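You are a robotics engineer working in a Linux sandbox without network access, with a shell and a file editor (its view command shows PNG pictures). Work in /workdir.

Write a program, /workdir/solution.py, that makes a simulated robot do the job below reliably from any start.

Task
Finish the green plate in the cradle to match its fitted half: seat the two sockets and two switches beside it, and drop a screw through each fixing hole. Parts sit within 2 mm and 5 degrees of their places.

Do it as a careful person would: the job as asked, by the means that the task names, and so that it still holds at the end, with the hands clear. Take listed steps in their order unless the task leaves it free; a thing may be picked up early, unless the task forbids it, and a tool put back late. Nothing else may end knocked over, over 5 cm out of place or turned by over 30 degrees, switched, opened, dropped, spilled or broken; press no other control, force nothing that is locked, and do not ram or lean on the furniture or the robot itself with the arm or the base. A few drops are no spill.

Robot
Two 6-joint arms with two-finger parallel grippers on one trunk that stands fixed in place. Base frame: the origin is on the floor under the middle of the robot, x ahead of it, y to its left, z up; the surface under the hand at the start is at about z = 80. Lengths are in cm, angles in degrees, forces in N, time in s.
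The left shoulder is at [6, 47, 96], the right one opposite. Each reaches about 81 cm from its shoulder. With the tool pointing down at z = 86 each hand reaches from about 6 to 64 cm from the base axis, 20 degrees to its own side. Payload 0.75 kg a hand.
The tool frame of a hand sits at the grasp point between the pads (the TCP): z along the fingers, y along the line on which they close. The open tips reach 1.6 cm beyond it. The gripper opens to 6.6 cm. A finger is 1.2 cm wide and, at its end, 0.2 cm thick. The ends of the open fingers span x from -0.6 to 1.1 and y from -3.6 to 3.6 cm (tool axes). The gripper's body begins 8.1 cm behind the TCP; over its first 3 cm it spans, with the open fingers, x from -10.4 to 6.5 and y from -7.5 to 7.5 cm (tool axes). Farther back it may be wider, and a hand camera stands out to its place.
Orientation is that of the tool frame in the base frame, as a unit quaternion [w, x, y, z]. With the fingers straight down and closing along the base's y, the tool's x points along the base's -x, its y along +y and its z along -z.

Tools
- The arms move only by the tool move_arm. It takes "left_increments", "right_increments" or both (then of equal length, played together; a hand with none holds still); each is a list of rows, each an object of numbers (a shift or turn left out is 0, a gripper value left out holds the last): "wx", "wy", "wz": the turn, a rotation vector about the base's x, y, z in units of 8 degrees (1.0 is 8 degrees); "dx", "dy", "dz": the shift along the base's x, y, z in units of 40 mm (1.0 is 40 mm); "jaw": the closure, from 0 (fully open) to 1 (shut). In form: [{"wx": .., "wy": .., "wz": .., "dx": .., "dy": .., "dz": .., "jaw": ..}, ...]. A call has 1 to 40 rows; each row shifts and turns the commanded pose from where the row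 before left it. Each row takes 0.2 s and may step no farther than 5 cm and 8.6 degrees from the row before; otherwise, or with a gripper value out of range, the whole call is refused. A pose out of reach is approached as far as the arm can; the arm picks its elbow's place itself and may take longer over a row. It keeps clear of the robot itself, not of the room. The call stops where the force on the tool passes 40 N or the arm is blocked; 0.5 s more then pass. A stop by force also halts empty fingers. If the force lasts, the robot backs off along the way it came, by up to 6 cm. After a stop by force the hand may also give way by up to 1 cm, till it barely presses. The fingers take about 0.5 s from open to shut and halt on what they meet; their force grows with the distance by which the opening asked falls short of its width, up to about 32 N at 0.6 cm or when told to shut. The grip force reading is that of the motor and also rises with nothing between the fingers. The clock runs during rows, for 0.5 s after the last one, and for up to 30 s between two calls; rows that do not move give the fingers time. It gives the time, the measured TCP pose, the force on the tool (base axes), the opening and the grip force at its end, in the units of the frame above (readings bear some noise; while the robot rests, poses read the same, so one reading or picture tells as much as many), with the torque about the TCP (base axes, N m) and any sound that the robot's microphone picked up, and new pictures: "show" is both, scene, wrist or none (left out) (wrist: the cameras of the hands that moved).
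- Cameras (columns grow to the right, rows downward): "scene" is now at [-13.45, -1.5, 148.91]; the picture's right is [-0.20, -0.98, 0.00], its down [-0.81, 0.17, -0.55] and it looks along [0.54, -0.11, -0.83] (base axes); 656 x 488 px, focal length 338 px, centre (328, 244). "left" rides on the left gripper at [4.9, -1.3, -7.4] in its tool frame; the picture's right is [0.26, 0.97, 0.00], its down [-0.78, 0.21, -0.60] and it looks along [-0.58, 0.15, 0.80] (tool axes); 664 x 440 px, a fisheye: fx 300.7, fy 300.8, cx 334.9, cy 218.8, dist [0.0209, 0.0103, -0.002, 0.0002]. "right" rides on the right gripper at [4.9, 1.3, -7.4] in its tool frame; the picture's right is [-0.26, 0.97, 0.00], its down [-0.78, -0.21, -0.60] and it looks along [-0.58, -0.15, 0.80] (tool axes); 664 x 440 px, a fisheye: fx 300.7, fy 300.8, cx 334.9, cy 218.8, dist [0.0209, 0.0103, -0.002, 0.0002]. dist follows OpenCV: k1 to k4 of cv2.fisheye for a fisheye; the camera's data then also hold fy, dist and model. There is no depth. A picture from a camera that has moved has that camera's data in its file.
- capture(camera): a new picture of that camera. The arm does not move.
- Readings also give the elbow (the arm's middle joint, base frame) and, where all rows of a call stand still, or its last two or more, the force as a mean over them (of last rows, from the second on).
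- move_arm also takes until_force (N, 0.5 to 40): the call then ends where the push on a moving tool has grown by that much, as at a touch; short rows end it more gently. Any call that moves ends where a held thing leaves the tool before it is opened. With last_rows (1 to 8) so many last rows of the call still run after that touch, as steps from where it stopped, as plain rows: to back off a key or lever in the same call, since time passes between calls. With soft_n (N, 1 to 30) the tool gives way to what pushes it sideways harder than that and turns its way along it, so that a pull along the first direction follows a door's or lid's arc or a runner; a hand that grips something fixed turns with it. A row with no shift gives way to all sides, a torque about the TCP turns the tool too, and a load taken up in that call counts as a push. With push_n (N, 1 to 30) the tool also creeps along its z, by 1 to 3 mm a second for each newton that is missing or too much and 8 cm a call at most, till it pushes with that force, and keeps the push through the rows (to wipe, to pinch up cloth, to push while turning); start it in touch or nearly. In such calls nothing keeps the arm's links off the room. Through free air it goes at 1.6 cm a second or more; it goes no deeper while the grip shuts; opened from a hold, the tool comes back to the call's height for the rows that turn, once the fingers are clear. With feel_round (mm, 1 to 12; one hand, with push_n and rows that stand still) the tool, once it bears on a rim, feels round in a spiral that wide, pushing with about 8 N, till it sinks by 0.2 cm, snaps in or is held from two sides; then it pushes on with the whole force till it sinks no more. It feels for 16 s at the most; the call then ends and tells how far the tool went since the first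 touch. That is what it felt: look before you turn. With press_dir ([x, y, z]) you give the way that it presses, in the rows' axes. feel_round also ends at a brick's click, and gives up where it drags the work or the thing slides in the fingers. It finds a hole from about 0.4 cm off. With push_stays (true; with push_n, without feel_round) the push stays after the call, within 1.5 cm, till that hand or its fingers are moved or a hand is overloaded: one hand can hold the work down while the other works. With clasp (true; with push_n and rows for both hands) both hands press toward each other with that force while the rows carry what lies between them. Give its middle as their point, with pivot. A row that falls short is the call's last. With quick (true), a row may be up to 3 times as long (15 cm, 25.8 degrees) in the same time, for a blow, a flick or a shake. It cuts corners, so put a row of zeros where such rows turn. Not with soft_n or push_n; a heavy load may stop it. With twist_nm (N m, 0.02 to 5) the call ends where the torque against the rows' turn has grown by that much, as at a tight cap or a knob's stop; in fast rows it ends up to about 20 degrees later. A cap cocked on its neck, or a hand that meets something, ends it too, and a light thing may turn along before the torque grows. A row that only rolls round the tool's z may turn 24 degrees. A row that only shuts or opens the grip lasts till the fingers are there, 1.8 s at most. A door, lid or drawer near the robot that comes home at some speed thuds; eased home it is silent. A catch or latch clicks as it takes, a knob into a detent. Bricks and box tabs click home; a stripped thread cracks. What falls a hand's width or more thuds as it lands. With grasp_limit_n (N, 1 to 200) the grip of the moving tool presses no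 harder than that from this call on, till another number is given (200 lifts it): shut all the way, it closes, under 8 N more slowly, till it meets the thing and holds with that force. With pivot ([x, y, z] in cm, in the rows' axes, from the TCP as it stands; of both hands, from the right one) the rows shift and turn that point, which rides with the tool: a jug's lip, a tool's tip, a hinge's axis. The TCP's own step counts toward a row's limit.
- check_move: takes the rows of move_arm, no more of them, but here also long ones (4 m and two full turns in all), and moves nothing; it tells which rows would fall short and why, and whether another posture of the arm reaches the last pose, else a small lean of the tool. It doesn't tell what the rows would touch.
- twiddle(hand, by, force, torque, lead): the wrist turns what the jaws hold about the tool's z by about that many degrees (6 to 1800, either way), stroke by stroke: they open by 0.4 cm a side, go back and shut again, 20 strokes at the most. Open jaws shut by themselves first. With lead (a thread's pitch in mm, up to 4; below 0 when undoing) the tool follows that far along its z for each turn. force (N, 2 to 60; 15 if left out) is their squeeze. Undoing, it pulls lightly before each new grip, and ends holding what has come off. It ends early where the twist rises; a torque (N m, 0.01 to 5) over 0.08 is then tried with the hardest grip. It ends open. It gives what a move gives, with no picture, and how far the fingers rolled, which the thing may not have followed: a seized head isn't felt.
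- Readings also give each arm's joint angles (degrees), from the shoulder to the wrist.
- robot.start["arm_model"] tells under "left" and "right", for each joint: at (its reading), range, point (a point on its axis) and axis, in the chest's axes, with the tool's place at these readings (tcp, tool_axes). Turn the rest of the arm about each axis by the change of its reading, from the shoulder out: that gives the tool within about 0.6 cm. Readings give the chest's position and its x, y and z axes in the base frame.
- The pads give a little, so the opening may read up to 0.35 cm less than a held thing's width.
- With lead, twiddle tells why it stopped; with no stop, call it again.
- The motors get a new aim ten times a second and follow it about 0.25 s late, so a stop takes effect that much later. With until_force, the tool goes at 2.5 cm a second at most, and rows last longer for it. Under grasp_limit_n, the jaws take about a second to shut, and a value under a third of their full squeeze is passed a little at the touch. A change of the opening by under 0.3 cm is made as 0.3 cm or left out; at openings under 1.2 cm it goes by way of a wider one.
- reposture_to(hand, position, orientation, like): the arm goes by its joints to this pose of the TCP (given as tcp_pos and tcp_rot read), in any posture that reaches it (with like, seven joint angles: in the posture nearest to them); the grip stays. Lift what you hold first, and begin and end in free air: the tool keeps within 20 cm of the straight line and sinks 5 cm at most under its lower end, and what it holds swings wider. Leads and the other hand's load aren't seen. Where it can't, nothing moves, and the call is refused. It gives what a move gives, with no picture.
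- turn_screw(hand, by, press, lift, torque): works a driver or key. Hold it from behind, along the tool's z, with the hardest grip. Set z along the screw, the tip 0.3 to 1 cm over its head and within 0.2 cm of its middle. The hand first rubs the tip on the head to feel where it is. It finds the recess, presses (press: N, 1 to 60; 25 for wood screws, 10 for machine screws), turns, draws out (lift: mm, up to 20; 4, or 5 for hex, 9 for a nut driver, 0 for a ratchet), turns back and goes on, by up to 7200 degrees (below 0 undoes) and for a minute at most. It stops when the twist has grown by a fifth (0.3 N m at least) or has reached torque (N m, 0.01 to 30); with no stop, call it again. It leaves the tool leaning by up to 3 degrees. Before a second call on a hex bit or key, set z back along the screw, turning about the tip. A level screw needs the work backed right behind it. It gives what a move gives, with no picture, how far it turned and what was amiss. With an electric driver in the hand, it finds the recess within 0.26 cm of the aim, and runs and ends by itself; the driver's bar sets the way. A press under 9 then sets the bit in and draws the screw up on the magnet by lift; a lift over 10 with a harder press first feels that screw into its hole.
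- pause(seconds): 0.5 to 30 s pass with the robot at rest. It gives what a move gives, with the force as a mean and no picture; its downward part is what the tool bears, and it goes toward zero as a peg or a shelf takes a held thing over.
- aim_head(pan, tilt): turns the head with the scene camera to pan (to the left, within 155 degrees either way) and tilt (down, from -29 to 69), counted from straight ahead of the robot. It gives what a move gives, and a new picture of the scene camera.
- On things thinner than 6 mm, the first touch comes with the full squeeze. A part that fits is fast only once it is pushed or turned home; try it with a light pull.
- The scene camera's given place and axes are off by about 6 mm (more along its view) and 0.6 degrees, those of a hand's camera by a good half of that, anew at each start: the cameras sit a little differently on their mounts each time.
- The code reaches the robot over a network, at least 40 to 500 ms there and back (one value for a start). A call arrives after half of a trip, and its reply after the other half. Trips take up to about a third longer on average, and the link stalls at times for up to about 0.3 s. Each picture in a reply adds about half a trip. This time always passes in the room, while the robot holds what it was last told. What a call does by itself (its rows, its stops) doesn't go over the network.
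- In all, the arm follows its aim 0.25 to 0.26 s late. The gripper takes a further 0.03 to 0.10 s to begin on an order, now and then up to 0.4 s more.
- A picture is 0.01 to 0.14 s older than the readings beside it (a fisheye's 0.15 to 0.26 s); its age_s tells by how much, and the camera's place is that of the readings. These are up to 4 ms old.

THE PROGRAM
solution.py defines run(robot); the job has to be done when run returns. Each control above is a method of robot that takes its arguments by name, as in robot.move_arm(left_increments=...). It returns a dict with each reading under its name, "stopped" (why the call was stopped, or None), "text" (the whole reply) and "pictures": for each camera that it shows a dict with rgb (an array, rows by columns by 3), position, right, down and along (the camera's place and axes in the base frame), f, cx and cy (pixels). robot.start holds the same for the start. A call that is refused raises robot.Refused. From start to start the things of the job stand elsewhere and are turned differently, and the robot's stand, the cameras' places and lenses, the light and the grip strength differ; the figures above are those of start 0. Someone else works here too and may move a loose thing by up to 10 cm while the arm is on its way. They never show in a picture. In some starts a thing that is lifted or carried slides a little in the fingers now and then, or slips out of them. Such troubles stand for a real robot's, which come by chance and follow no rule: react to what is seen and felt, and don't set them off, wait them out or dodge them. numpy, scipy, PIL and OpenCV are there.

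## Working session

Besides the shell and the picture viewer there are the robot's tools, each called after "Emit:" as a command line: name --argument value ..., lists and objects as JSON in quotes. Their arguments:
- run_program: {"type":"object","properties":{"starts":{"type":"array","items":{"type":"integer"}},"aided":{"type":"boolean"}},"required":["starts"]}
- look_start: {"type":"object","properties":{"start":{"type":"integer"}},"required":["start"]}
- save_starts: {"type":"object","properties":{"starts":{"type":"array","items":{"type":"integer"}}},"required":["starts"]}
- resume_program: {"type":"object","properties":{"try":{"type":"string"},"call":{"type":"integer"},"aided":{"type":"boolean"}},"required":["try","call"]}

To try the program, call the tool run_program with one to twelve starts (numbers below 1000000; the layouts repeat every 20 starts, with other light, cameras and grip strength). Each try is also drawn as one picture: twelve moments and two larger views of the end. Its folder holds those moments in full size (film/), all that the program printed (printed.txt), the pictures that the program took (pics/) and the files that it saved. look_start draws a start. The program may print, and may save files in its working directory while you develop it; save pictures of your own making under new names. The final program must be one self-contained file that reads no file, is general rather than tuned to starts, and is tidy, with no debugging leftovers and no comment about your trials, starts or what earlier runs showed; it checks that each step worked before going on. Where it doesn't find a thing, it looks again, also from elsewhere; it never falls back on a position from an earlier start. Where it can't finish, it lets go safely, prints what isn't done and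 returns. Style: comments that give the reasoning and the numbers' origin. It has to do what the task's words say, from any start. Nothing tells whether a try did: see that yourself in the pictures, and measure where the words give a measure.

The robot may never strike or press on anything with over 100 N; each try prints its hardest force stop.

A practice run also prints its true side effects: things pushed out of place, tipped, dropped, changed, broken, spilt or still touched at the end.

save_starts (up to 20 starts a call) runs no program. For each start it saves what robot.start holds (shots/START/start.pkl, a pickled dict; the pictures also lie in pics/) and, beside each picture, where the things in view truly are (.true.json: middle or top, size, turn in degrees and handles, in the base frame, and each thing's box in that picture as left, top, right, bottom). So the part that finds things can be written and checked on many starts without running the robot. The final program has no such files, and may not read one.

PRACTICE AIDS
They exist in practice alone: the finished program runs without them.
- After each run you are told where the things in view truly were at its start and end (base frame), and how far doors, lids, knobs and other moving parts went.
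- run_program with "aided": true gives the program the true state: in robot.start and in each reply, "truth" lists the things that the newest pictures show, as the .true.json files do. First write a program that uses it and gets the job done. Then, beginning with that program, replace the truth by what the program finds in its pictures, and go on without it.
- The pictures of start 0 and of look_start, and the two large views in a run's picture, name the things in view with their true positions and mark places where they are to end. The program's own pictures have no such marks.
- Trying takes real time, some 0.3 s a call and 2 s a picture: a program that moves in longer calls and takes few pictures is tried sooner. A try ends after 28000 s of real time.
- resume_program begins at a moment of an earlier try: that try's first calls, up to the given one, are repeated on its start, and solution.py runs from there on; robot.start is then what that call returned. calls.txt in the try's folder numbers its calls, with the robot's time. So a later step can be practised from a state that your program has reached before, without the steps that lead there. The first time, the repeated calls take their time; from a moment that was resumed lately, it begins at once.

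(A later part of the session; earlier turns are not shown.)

Emit:
run_program --starts '[1,2]' --aided true

```text
start 1: the program ran to its end; ended at 316 s after 125 calls; force stops 0; side effects: none; picture: runs/009_start1/film.png
truly, at the start (base frame, cm): six amp socket middle [55.8, 3.3, 81.0], turned -116.0 degrees; fixing screw middle [31.6, -38.4, 80.8], turned 172.0 degrees; fixing screw middle [29.1, -42.0, 80.9], turned 72.0 degrees; piano switch middle [24.7, 18.3, 81.2], turned -94.0 degrees; fixing screw middle [23.7, -46.0, 80.9], turned 114.0 degrees; fixing screw middle [29.2, -36.5, 80.9], turned -85.0 degrees; piano switch middle [39.8, 10.5, 81.2], turned 72.0 degrees; fixing screw middle [36.3, -37.3, 81.7], turned -90.0 degrees; fixing screw middle [36.3, -40.1, 81.7], turned -90.0 degrees; six amp socket middle [27.3, 8.7, 81.0], turned 172.0 degrees; fixing screw middle [36.3, -42.9, 81.7], turned -90.0 degrees; fixing screw middle [39.8, -44.6, 80.2], turned 105.0 degrees; half-fitted plate middle [37.8, -15.0, 82.4], turned -90.0 degrees
truly, at the end (base frame, cm): six amp socket middle [55.8, 3.3, 81.0], turned -116.0 degrees; fixing screw middle [31.6, -38.4, 80.8], turned 172.0 degrees; fixing screw middle [29.1, -42.0, 80.9], turned 72.0 degrees; piano switch middle [24.7, 18.3, 81.2], turned -94.0 degrees; fixing screw middle [23.7, -46.0, 80.9], turned 114.0 degrees; fixing screw middle [29.2, -36.5, 80.9], turned -85.0 degrees; piano switch middle [39.8, 10.5, 81.2], turned 72.0 degrees; fixing screw middle [36.3, -37.3, 81.7], turned -90.0 degrees; fixing screw middle [36.3, -40.1, 81.7], turned -90.0 degrees; six amp socket middle [27.3, 8.7, 81.0], turned 172.0 degrees; fixing screw middle [36.3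, -42.9, 81.7], turned -90.0 degrees; fixing screw middle [39.8, -44.6, 80.2], turned 105.0 degrees; cover plate middle [56.8, -33.4, 80.1], turned 164.0 degrees; half-fitted plate middle [37.8, -15.0, 82.4], turned -90.0 degrees; cover plate middle [73.5, -38.2, 84.7], turned -127.0 degrees; narrow varnished back box middle [73.5, -38.2, 82.3], turned -127.0 degrees
truly, parts that move: fan regulator knob turns from 0 (shut) to 240 (open) degrees: 0 at the start, 0 to 0 on the way, 0 at the end

start 2: the program ran to its end; ended at 334 s after 125 calls; force stops 0; side effects: none; picture: runs/009_start2/film.png
truly, at the start (base frame, cm): six amp socket middle [36.2, 5.6, 81.0], turned -54.0 degrees; fixing screw middle [23.8, -37.0, 80.9], turned 25.0 degrees; piano switch middle [30.9, 20.6, 81.2], turned -67.0 degrees; piano switch middle [33.9, 14.1, 81.2], turned 3.0 degrees; six amp socket middle [26.4, 8.3, 81.0], turned 28.0 degrees; half-fitted plate middle [37.8, -20.0, 82.4], turned -90.0 degrees
truly, at the end (base frame, cm): six amp socket middle [36.2, 5.6, 81.0], turned -54.0 degrees; fixing screw middle [23.8, -37.0, 80.9], turned 25.0 degrees; fixing screw middle [40.6, -48.0, 80.2], turned -101.0 degrees; piano switch middle [30.9, 20.6, 81.2], turned -67.0 degrees; fixing screw middle [34.8, -38.6, 80.9], turned 76.0 degrees; fixing screw middle [29.3, -43.1, 80.9], turned 51.0 degrees; piano switch middle [33.9, 14.1, 81.2], turned 3.0 degrees; fixing screw middle [41.7, -43.6, 80.2], turned 118.0 degrees; fixing screw middle [36.3, -45.1, 81.7], turned -90.0 degrees; six amp socket middle [26.4, 8.3, 81.0], turned 28.0 degrees; fixing screw middle [36.3, -47.9, 81.7], turned -90.0 degrees; fixing screw middle [39.7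, -55.7, 80.9], turned -27.0 degrees; cover plate middle [56.8, -38.4, 80.1], turned 164.0 degrees; half-fitted plate middle [37.8, -20.0, 82.4], turned -90.0 degrees; cover plate middle [73.5, -43.2, 84.7], turned -127.0 degrees; narrow varnished back box middle [73.5, -43.2, 82.3], turned -127.0 degrees
truly, parts that move: fan regulator knob turns from 0 (shut) to 240 (open) degrees: 0 at the start, 0 to 0 on the way, 0 at the end; red fan regulator board second rocker turns from -8 (shut) to 8 (open) degrees: -8 at the start, -8 to -8 on the way, -8 at the end
```

```bash
cd /workdir; cat > t.py <<'E'
from lib import *
np.set_printoptions(precision=2)
for s,d in enumerate(sorted(glob.glob('runs/*'))[-2:]):
    o=pickle.load(open(d+'/steps.pkl','rb'))
    for part in (o[10:60],o[70:]):
        for n in ('wrist','j2','j2up','j46','j46up'):
            E=np.degrees([x[3]-x[2] for x in part if x[0]==n]);print(n.ljust(6),E.mean(0)[:5],E.std(0)[:5])
        print('bias',np.degrees(part[-1][4]))
E
python3 t.py
```

```text
wrist  [ 0.   -0.    0.01 -0.07 -0.04] [0.01 0.01 0.12 0.2  0.24]
j2     [ 0.01 -0.23  0.16  0.06  0.03] [0.01 0.21 0.14 0.14 0.15]
j2up   [-0.02  0.27 -0.03  0.02 -0.08] [0.02 0.11 0.13 0.11 0.15]
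j46    [0.   0.   0.07 0.1  0.11] [0.02 0.02 0.21 0.11 0.1 ]
j46up  [-0.01 -0.   -0.05  0.02 -0.12] [0.02 0.01 0.15 0.07 0.15]
bias [-0.05  0.6  -1.12  0.16  0.63  0.19]
wrist  [-0.17  0.    0.01  0.13 -0.05] [0.13 0.02 0.03 0.14 0.13]
j2     [-0.11  0.06  0.    0.13  0.16] [0.12 0.15 0.05 0.08 0.14]
j2up   [-0.12 -0.03 -0.    0.08  0.03] [0.07 0.21 0.04 0.11 0.13]
j46    [-0.14 -0.    0.04  0.12  0.19] [0.07 0.02 0.18 0.12 0.19]
j46up  [-0.15  0.   -0.08  0.13 -0.06] [0.08 0.02 0.13 0.08 0.21]
bias [ 0.49  1.34 -0.34 -1.49 -1.    1.26]
wrist  [ 0.01 -0.    0.01 -0.04 -0.18] [0.01 0.02 0.05 0.16 0.19]
j2     [ 0.01 -0.32  0.15  0.07  0.05] [0.04 0.15 0.1  0.09 0.12]
j2up   [ 0.01  0.35 -0.02  0.09 -0.05] [0.03 0.1  0.06 0.09 0.15]
j46    [0.   0.02 0.07 0.05 0.1 ] [0.03 0.01 0.15 0.08 0.16]
j46up  [-0.   -0.03  0.05  0.05 -0.1 ] [0.02 0.03 0.15 0.1  0.18]
bias [ 0.26  0.97 -1.92 -0.1   1.26  0.56]
wrist  [-0.16 -0.   -0.01  0.18  0.01] [0.13 0.02 0.02 0.15 0.15]
j2     [-0.14  0.11  0.02  0.26  0.07] [0.12 0.11 0.03 0.1  0.15]
j2up   [-0.12  0.03 -0.02  0.2   0.01] [0.16 0.1  0.02 0.08 0.17]
j46    [-0.13  0.   -0.11  0.29  0.2 ] [0.14 0.02 0.12 0.1  0.15]
j46up  [-0.07  0.   -0.04  0.24 -0.01] [0.12 0.02 0.12 0.07 0.12]
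bias [ 1.03  0.86  0.05 -2.17 -1.57  1.7 ]
```

```bash
cd /workdir && ls -la . src dev runs && wc -l src/*.py && cat mk.py lib.py
```

```text
.:
total 848
drwxr-xr-x  9 agent agent   4096 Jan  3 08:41 .
drwxr-xr-x 22 root  root    4096 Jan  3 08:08 ..
drwxr-xr-x  2 agent agent   4096 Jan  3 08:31 cal
drwxr-xr-x  2 agent agent   4096 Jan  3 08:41 dev
-rw-r--r--  1 agent agent   2889 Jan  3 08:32 lib.py
-rw-r--r--  1 agent agent 771315 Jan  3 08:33 m.png
-rw-r--r--  1 agent agent    241 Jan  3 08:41 mk.py
-rw-r--r--  1 agent agent    707 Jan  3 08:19 mont.py
drwxr-xr-x  2 agent agent   4096 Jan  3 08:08 pics
drwxr-xr-x 13 agent agent   4096 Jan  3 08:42 runs
drwxr-xr-x 22 agent agent   4096 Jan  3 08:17 shots
-rw-r--r--  1 agent agent  30723 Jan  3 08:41 solution.py
drwxr-xr-x  2 agent agent   4096 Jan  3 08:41 src
drwxr-xr-x  3 agent agent   4096 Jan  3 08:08 start0
-rw-r--r--  1 agent agent    395 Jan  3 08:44 t.py
-rw-r--r--  1 agent agent    800 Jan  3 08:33 t2.py
-rw-r--r--  1 agent agent    820 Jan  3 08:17 tab.py

dev:
total 28
drwxr-xr-x 2 agent agent 4096 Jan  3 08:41 .
drwxr-xr-x 9 agent agent 4096 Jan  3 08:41 ..
-rw-r--r-- 1 agent agent 1201 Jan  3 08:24 arm0.py
-rw-r--r-- 1 agent agent 1635 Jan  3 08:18 base0.py
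-rw-r--r-- 1 agent agent  349 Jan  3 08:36 j0.py
-rw-r--r-- 1 agent agent 1240 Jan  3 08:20 kin0.py
-rw-r--r-- 1 agent agent 1164 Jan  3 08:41 t_fine.py

runs:
total 52
drwxr-xr-x 13 agent agent 4096 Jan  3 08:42 .
drwxr-xr-x  9 agent agent 4096 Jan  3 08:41 ..
drwxr-xr-x  3 agent agent 4096 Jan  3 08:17 002_start1
drwxr-xr-x  4 agent agent 4096 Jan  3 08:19 003_start0
drwxr-xr-x  4 agent agent 4096 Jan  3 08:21 004_start0
drwxr-xr-x  4 agent agent 4096 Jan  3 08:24 005_start0
drwxr-xr-x  4 agent agent 4096 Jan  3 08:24 005_start1
drwxr-xr-x  4 agent agent 4096 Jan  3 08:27 006_start0
drwxr-xr-x  4 agent agent 4096 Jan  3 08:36 007_start0
drwxr-xr-x  4 agent agent 4096 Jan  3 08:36 007_start1
drwxr-xr-x  4 agent agent 4096 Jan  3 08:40 008_start0
drwxr-xr-x  4 agent agent 4096 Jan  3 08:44 009_start1
drwxr-xr-x  4 agent agent 4096 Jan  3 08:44 009_start2

src:
total 52
drwxr-xr-x 2 agent agent  4096 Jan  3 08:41 .
drwxr-xr-x 9 agent agent  4096 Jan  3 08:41 ..
-rw-r--r-- 1 agent agent   263 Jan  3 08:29 a_head.py
-rw-r--r-- 1 agent agent  4697 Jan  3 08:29 b_geom.py
-rw-r--r-- 1 agent agent 11455 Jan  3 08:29 c_cloth.py
-rw-r--r-- 1 agent agent  4727 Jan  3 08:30 d_edges.py
-rw-r--r-- 1 agent agent  2275 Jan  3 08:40 g_chain.py
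-rw-r--r-- 1 agent agent  6140 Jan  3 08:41 h_arm.py
    8 src/a_head.py
  148 src/b_geom.py
  221 src/c_cloth.py
   97 src/d_edges.py
   49 src/g_chain.py
  120 src/h_arm.py
  643 total
# builds solution.py from src/ plus an optional dev tail
import glob,sys
s=''.join(open(f).read() for f in sorted(glob.glob('src/*.py')))
for f in sys.argv[1:]: s+='\n\n'+open(f).read()
open('solution.py','w').write(s)
compile(s,'s','exec')
import glob,pickle,time,sys,os
for _f in sorted(glob.glob('/workdir/src/*.py')): exec(compile(open(_f).read(),_f,'exec'))
np.set_printoptions(precision=3,suppress=True,linewidth=200)
def save(n,im): cv2.imwrite(n,np.clip(im,0,255).astype(np.uint8)[...,::-1] if im.ndim==3 else np.clip(im,0,255).astype(np.uint8))
def d6(d): return np.r_[d[:3],np.degrees(d[3:])].round(2)
def ortho(v,x0,x1,y0,y1,z,c):
    g=np.dstack(np.meshgrid(np.arange(y0,y1,c),np.arange(x0,x1,c)))
    return sample(v.rgb,v.project(np.dstack([g[...,1],g[...,0],np.full(g.shape[:2],z)])))
def cal(n=47):
    L=pickle.load(open('runs/006_start0/log.pkl','rb'))[:n]
    lens={s:Lens([d for d in L if d['side']==s][0]['pictures'][s]) for s in ('left','right')}
    V=[]
    for d,T in zip(L,pickle.load(open('cal/T.pkl','rb'))):
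        v=View(d['pictures'][d['side']],lens[d['side']]);v.T=T;v.d=d;v.pattern,v.is_cloth=cloth_pattern(v);V.append(v)
    return V
def grid(im,x0,y0,c,step=1):
    im=np.ascontiguousarray(im)
    for k in range(-100,100,step):
        u=int(round((k-y0)/c));v=int(round((k-x0)/c))
        if 0<=u<im.shape[1]: im[:8,u]=0;cv2.putText(im,str(k),(u+2,18),0,.35,(0,0,0))
        if 0<=v<im.shape[0]: im[v,:8]=0;cv2.putText(im,str(k),(9,v+4),0,.35,(0,0,0))
    return im
def tiles(items,cols,size=400,out='m.png'):
    T=[]
    for it in items:
        im,(u,v),r=it[:3]
        M=np.array([[2*r/size,0,u-r+r/size],[0,2*r/size,v-r+r/size]])
        t=cv2.warpAffine(np.asarray(im,np.float32),M,(size,size),flags=cv2.INTER_CUBIC|cv2.WARP_INVERSE_MAP)
        if t.ndim==2: t=np.dstack([t]*3)
        t=np.ascontiguousarray(np.clip(t,0,255).astype(np.uint8))
        if len(it)>3: cv2.putText(t,str(it[3]),(3,14),0,.5,(0,0,0),3);cv2.putText(t,str(it[3]),(3,14),0,.5,(255,255,0))
        for pts,col in zip(it[4:],[(255,0,0),(0,0,255),(0,255,255)]):
            for p in np.reshape(pts,(-1,2)):
                q=(p-[u-r,v-r])*size/(2*r)-.5
                if np.abs(q).max()<5000: cv2.circle(t,(int(q[0]*16),int(q[1]*16)),20,col,-1,cv2.LINE_AA,4)
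        T.append(t)
    while len(T)%cols: T.append(T[0]*0)
    save(out,np.vstack([np.hstack(T[i:i+cols]) for i in range(0,len(T),cols)]))
from scipy.optimize import least_squares
def fitpar(model,x,views,reaches=(5,3,2,2),f=.4):
    """model(x,view)-> list of (image,world outline,contrast,free)"""
    x=np.array(x,float)
    for r in reaches:
        M=[[find_edges(v,im,o,r,c,fr) for im,o,c,fr in model(x,v)] for v in views]
        def res(x):
            return np.concatenate([((m[0]-v.project(o[:,0]))*m[1]).sum(1)[m[3]] for v,Ms in zip(views,M) for m,(im,o,c,fr) in zip(Ms,model(x,v))])
        s=least_squares(res,x,loss='cauchy',f_scale=f,max_nfev=10);x=s.x
    print('n',len(s.fun),'med',np.median(np.abs(s.fun)))
    return x
def tool(d,s):
    q=d[s+'_tcp_rot'];return pose(Rotation.from_quat([*q[1:],q[0]]).as_matrix(),d[s+'_tcp_pos'])
```

```bash
cd /workdir && cat src/a_head.py src/b_geom.py src/c_cloth.py
```

```text
import cv2
import numpy as np
from scipy.spatial.transform import Rotation

# Lengths are in cm. A pose is a 4 x 4 matrix. "World" is the base frame as the
# cameras see it; the arms' readings lie up to 1 cm and 6 degrees off it.
TABLE = 80.0
X, Y, Z = np.eye(3)


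# ---------------------------------------------------------------- geometry

def unit(v):
    return v / np.linalg.norm(v, axis=-1, keepdims=True)


def turn(axis, degrees):
    return cv2.Rodrigues(np.radians(degrees) * unit(np.array(axis, float)))[0]


def rotvec(R):
    return Rotation.from_matrix(R).as_rotvec()


def angle(a, b):
    """Degrees between two directions."""
    return np.degrees(np.arccos(np.clip(unit(a) @ unit(b), -1, 1)))


def pose(R=None, p=(0, 0, 0)):
    T = np.eye(4)
    if R is not None:
        T[:3, :3] = R
    T[:3, 3] = p
    return T


def inv(T):
    return pose(T[:3, :3].T, -T[:3, :3].T @ T[:3, 3])


def apply(T, points):
    return np.asarray(points) @ T[:3, :3].T + T[:3, 3]


def shifted(T, by):
    return pose(T[:3, :3], T[:3, 3] + by)


def nudged(T, d):
    """T shifted by d[:3] and turned about its own origin by the rotation vector d[3:]."""
    return pose(cv2.Rodrigues(np.array(d[3:6], float))[0] @ T[:3, :3], T[:3, 3] + d[:3])


def between(A, B):
    """The six numbers d with nudged(A, d) = B."""
    return np.r_[B[:3, 3] - A[:3, 3], rotvec(B[:3, :3] @ A[:3, :3].T)]


def yaw_of(T):
    return np.degrees(np.arctan2(T[1, 0], T[0, 0]))


def motion_matrix(arms):
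    """How points at these arms from a pose's origin move with nudged(): n x 3 x 6."""
    J = np.zeros((len(arms), 3, 6))
    J[:, :, :3] = np.eye(3)
    for k, axis in enumerate(np.eye(3)):
        J[:, :, 3 + k] = np.cross(axis, arms)
    return J


# ---------------------------------------------------------------- pictures

def blur(image, sigma):
    return cv2.GaussianBlur(image, (0, 0), sigma)


def disc(radius):
    return cv2.getStructuringElement(cv2.MORPH_ELLIPSE, (2 * radius + 1,) * 2)


def grown(mask, radius):
    return cv2.dilate(mask.astype(np.uint8), disc(radius)) > 0


def sample(image, uv):
    """The image's values at the pixels uv (n x 2 or n x m x 2), 0 outside it."""
    uv = np.asarray(uv, np.float32)
    if uv.ndim == 2:
        return sample(image, uv[None])[0]
    return cv2.remap(image, uv, None, cv2.INTER_LINEAR, borderValue=0)


class Lens:
    """Pixels to directions in the camera's frame and back, pinhole or OpenCV fisheye."""

    def __init__(self, picture):
        self.f = np.array([picture["f"], picture.get("fy", picture["f"])])
        self.centre = np.array([picture["cx"], picture["cy"]])
        self.theta = np.linspace(0, 1.5, 3000)
        if picture.get("model") == "fisheye":
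            self.radius = self.theta * np.polyval([*picture["dist"][::-1], 1], self.theta ** 2)
        else:
            self.radius = np.tan(self.theta)
        rows, columns = picture["rgb"].shape[:2]
        self.pixels = np.dstack(np.meshgrid(np.arange(columns), np.arange(rows))).astype(float)
        self.all_rays = self.rays(self.pixels)

    def rays(self, uv):
        xy = (np.asarray(uv, float) - self.centre) / self.f
        r = np.hypot(xy[..., 0], xy[..., 1]) + 1e-12
        theta = np.interp(r, self.radius, self.theta)
        return np.concatenate([xy * (np.sin(theta) / r)[..., None], np.cos(theta)[..., None]], -1)

    def project(self, points):
        r = np.hypot(points[..., 0], points[..., 1]) + 1e-12
        radius = np.interp(np.arctan2(r, points[..., 2]), self.theta, self.radius)
        return points[..., :2] * (radius / r)[..., None] * self.f + self.centre


class View:
    """A picture and the pose T of its camera in the world."""

    def __init__(self, picture, lens):
        self.lens = lens
        self.rgb = np.asarray(picture["rgb"], np.float32)
        axes = np.array([picture["right"], picture["down"], picture["along"]], float).T
        self.read = pose(Rotation.from_matrix(axes).as_matrix(), picture["position"])
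        self.T = self.read.copy()

    @property
    def eye(self):
        return self.T[:3, 3]

    def project(self, points):
        return self.lens.project(apply(inv(self.T), points))

    def rays(self, uv):
        return self.lens.rays(uv) @ self.T[:3, :3].T

    def meet(self, rays, z):
        """Where world rays from the camera meet the level z; far off if they miss it."""
        return self.eye + rays * ((z - self.eye[2]) / np.minimum(rays[..., 2:], -1e-3))

    def on_level(self, uv, z):
        return self.meet(self.rays(uv), z)

    def ground(self, step=1):
        """The table point behind every step-th pixel."""
        return self.meet(self.lens.all_rays[::step, ::step] @ self.T[:3, :3].T, TABLE)

    def gain(self, points):
        """Pixels moved per cm that each point moves in the world: n x 2 x 3."""
        uv = self.project(points)
        return np.stack([(self.project(points + 0.01 * a) - uv) / 0.01 for a in np.eye(3)], -1)


# ---------------------------------------------------------------- the cloth as a map

def cloth_pattern(view):
    """A picture's stripe pattern and where it shows cloth.

    The pattern is a ratio of colours, so shadows and exposure drop out; all stripes come
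    out higher than the magenta ground. Cloth is what is coloured, not dark like the
    fingers, not green like the plate, and near some magenta.
    """
    r, g, b = cv2.split(blur(view.rgb, 0.7))
    total = r + g + b + 20
    high, low = np.maximum(np.maximum(r, g), b), np.minimum(np.minimum(r, g), b)
    magenta = (r - g > 0.1 * total) & (b - g > 0.03 * total) & (r > 60)
    level = np.median(r[magenta]) if magenta.any() else 255
    other = (high < 0.33 * level) | (high - low < 0.15 * high) | (g - np.maximum(r, b) > 0.13 * total)
    other = cv2.morphologyEx(other.astype(np.uint8), cv2.MORPH_OPEN, disc(2))
    near = cv2.distanceTransform((~magenta).astype(np.uint8), cv2.DIST_L2, 3) < 14
    return (0.7 * g - r) / total, (near & ~grown(other, 4)).astype(np.float32)


def search_blocks(a, a_ok, b, b_ok, size, reach):
    """Where blocks of a lie in b, by correlation: their centres and their shifts."""
    def detail(image, ok):
        return (image - blur(image * ok, 8) / (blur(ok, 8) + 1e-3)) * ok
    a, b = detail(a, a_ok), np.pad(detail(b, b_ok), reach)
    centres, shifts = [], []
    for v in range(0, a.shape[0] - size + 1, size // 2):
        for u in range(0, a.shape[1] - size + 1, size // 2):
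            block = np.s_[v:v + size, u:u + size]
            if a_ok[block].mean() < 0.6 or b_ok[block].mean() < 0.4 or a[block].std() < 0.012:
                continue
            score = cv2.matchTemplate(b[v:v + size + 2 * reach, u:u + size + 2 * reach],
                                      a[block], cv2.TM_CCOEFF_NORMED)
            _, best, _, at = cv2.minMaxLoc(score)
            if best > 0.6:
                centres.append((u + size / 2, v + size / 2))
                shifts.append(np.subtract(at, reach))
    return np.reshape(centres, (-1, 2)).astype(float), np.reshape(shifts, (-1, 2)).astype(float)


def flow_blocks(a, b, ok, size, sigma):
    """The same for shifts of about a pixel, from the gradients. Each block has its own
    gain and offset, and comes with a 2 x 2 weight, as a stripe tells little along itself."""
    cover = blur(ok, sigma)
    a, b = blur(a * ok, sigma) / (cover + 1e-4), blur(b * ok, sigma) / (cover + 1e-4)
    rows, columns = a.shape[0] // size, a.shape[1] // size

    def blocks(image):
        image = image[:rows * size, :columns * size].reshape(rows, size, columns, size)
        return image.transpose(0, 2, 1, 3).reshape(rows * columns, -1)
    w = blocks((cover > 0.9).astype(np.float32))
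    keep = w.mean(1) > 0.4
    w = w[keep]
    count = w.sum(1)
    layers = [a, b, cv2.Scharr(b, -1, 1, 0) / 32, cv2.Scharr(b, -1, 0, 1) / 32]
    layers = np.stack([blocks(layer)[keep] for layer in layers], 1)
    layers = (layers - (layers * w[:, None]).sum(2, keepdims=True) / count[:, None, None]) * w[:, None]
    M = (layers @ layers.transpose(0, 2, 1)).astype(float) / count[:, None, None]
    x = np.linalg.solve(M[:, 1:, 1:] + 1e-7 * np.eye(3), M[:, 1:, :1])[..., 0]
    left = M[:, 0, 0] - (x * M[:, 1:, 0]).sum(1)
    good = (x[:, 0] > 0.25) & (x[:, 0] < 4) & (left < 0.2 * M[:, 0, 0]) & (M[:, 0, 0] > 0.012 ** 2)
    x, M, left = x[good], M[good], left[good]
    weight = M[:, 2:, 2:] * (x[:, 0] ** 2 / (left + 0.01 * M[:, 0, 0]))[:, None, None] * 4
    v, u = np.divmod(np.flatnonzero(keep)[good], columns)
    return np.c_[u, v] * size + (size - 1) / 2, x[:, 1:] / x[:, :1], weight


def softened(errors, weights, scale):
    """Weights lowered for matches that lie far off (Cauchy), and the matches' misfits."""
    misfit = np.einsum("ni,nij,nj->n", errors, weights, errors)
    return weights / (1 + misfit / scale ** 2)[:, None, None], misfit


def resect(view, uv, points, weights, guess, scales):
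    """Moves the view's camera till the world points fall on their pixels. The guess
    holds it loosely (1 cm, 3 degrees) where the points leave it free."""
    prior = np.diag([1, 1, 1, 400, 400, 400.0])
    for scale in scales:
        errors = uv - view.project(points)
        J = -view.gain(points) @ motion_matrix(points - view.eye)
        W, misfit = softened(errors, weights, scale)
        JW = J.transpose(0, 2, 1) @ W
        H = (JW @ J).sum(0) + prior
        pull = (JW @ errors[..., None]).sum(0)[:, 0] + prior @ between(view.T, guess)
        view.T = nudged(view.T, np.linalg.solve(H, pull))
    return H, misfit


class Cloth:
    """A map of the tablecloth, made anew in each run from the hands' own pictures.

    Matching a picture with it gives the camera's true pose, which the readings do not.
    """
    CELL = 0.06                      # about a pixel of the survey pictures
    CORNER = np.array([10.0, -85.0])  # covers all that the two hands reach
    SHAPE = (2400, 1150)

    def __init__(self):
        self.views = []
        self.clear()

    def clear(self):
        self.sum = np.zeros(self.SHAPE, np.float32)
        self.weight = np.zeros(self.SHAPE, np.float32)

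    def paint(self, view):
        """Blends a picture in; near, steep views count most, and the rims fade out."""
        reach = 1.5 * (view.eye[2] - TABLE)
        low = np.maximum((view.eye[:2] - reach - self.CORNER) / self.CELL, 0).astype(int)
        high = np.minimum((view.eye[:2] + reach - self.CORNER) / self.CELL, self.SHAPE[::-1]).astype(int)
        xy = np.dstack(np.meshgrid(*map(np.arange, low, high))) * self.CELL + self.CORNER
        points = np.dstack([xy, np.full(xy.shape[:2], TABLE)])
        uv = view.project(points)
        inside = np.pad(view.is_cloth[1:-1, 1:-1].astype(np.uint8), 1)
        fade = np.minimum(cv2.distanceTransform(inside, cv2.DIST_L2, 3) / 15, 1) ** 2
        distance = np.linalg.norm(points - view.eye, axis=-1)
        height = view.eye[2] - TABLE
        weight = sample(fade, uv) * (20 * height / distance ** 2) ** 4
        weight *= np.clip((1.8 - distance / height) / 0.2, 0, 1)
        window = np.s_[low[1]:high[1], low[0]:high[0]]
        self.sum[window] += weight * sample(view.pattern, uv)
        self.weight[window] += weight

    def add(self, view):
        self.views.append(view)
        self.paint(view)

    def expected(self, view, step):
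        """The map as this view should see it, and where that is known."""
        ground = view.ground(step)
        at = (ground[..., :2] - self.CORNER) / self.CELL
        weight = sample(self.weight, at)
        steep = np.linalg.norm(ground - view.eye, axis=-1) < 3.5 * (view.eye[2] - TABLE)
        return sample(self.sum, at) / (weight + 1e-9), ((weight > 1e-3) & steep).astype(np.float32)

    def locate(self, view, reach=48):
        """Corrects view.T, which may be `reach` pixels off. Tells whether that is sure."""
        guess = view.T
        half, half_ok = blur(view.pattern, 0.8)[::2, ::2], view.is_cloth[::2, ::2]
        for pixels in ([reach // 2] if reach > 12 else []) + [6]:
            at, shift = search_blocks(half, half_ok, *self.expected(view, 2), 32, pixels)
            if len(at) < 6:
                view.T = guess
                return False
            uv, points = 2 * at, view.on_level(2 * (at + shift), TABLE)
            agree = self.consensus(view, uv, points)
            resect(view, uv[agree], points[agree], np.tile(np.eye(2) / 9, (agree.sum(), 1, 1)), guess, (9, 2, 1))
        for step, size, sigma in ((2, 16, 1.5), (2, 16, 0.8), (1, 28, 1.3)):
            seen, known = self.expected(view, step)
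            a, ok = (half, half_ok) if step == 2 else (view.pattern, view.is_cloth)
            at, shift, weights = flow_blocks(a, seen, ok * known, size, sigma)
            if len(at) < 10:
                view.T = guess
                return False
            points = view.on_level(step * (at + shift), TABLE)
            H, misfit = resect(view, step * at, points, weights / step ** 2, guess, (4, 2, 1.5))
        view.blocks, view.share = int((misfit < 4).sum()), (misfit < 4).mean()
        view.doubt = np.sqrt(np.trace(np.linalg.inv(H)[:3, :3]))
        if view.blocks < 10 or view.share < 0.55:
            view.T = guess
            return False
        return True

    @staticmethod
    def consensus(view, uv, points):
        """The largest set of matches that one small move of the camera explains (RANSAC)."""
        errors = uv - view.project(points)
        J = -view.gain(points) @ motion_matrix(points - view.eye)
        picks = np.random.default_rng(0).integers(len(uv), size=(400, 3))
        A, e = J[picks].reshape(-1, 6, 6), errors[picks].reshape(-1, 6, 1)
        At = A.transpose(0, 2, 1)
        moves = np.linalg.solve(At @ A + 4 * np.diag([1, 1, 1, 400, 400, 400]), At @ e)[..., 0]
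        off = np.linalg.norm(np.einsum("nij,mj->mni", J, moves) - errors, axis=-1)
        return off[np.argmin(np.minimum(off, 6).sum(1))] < 6

    def adjust(self):
        """Fits all the map's pictures to each other (bundle adjustment), which takes out
        the drift and slant that adding them one by one leaves."""
        views = self.views
        for sigma in (1.5, 0.8):
            pairs = []
            for i, a in enumerate(views):
                ground = a.ground(2)
                half = blur(a.pattern, 0.8)[::2, ::2]
                for j, b in enumerate(views):
                    if i == j or np.linalg.norm(a.eye - b.eye) > 32:
                        continue
                    uv = b.project(ground)
                    ok = a.is_cloth[::2, ::2] * (sample(b.is_cloth, uv) > 0.99)
                    for view in (a, b):
                        ok = ok * (np.linalg.norm(ground - view.eye, axis=-1) < 2 * (view.eye[2] - TABLE))
                    at, shift, weights = flow_blocks(half, sample(blur(b.pattern, 0.8), uv), ok, 16, sigma)
                    if len(at) > 5:
                        pairs.append((i, j, 2 * at, b.project(a.on_level(2 * (at + shift), TABLE)), weights / 4))
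            for scale in (4, 2, 1.5, 1.5):
                H, pull = np.zeros((6 * len(views),) * 2), np.zeros(6 * len(views))
                for i, view in enumerate(views):
                    own = np.arange(6 * i, 6 * i + 6)
                    H[own, own] = [1, 1, 1, 100, 100, 100]
                    pull[own] = H[own, own] * between(view.T, view.read)
                for i, j, uv, uv_other, weights in pairs:
                    a, b = views[i], views[j]
                    points = b.on_level(uv_other, TABLE)
                    errors, gain, ray = uv - a.project(points), a.gain(points), points - b.eye
                    slide = np.eye(3) - (ray / ray[:, 2:])[:, :, None] * Z
                    J = np.concatenate([-gain @ motion_matrix(points - a.eye),
                                        gain @ slide @ motion_matrix(ray)], 2)
                    JW = J.transpose(0, 2, 1) @ softened(errors, weights, scale)[0]
                    both = np.r_[6 * i:6 * i + 6, 6 * j:6 * j + 6]
                    H[np.ix_(both, both)] += (JW @ J).sum(0)
                    pull[both] += (JW @ errors[..., None]).sum(0)[:, 0]
                for view, move in zip(views, np.linalg.solve(H, pull).reshape(-1, 6)):
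                    view.T = nudged(view.T, move)
        self.pairs = pairs

    def repaint(self):
        self.clear()
        for view in self.views:
            self.paint(view)
```

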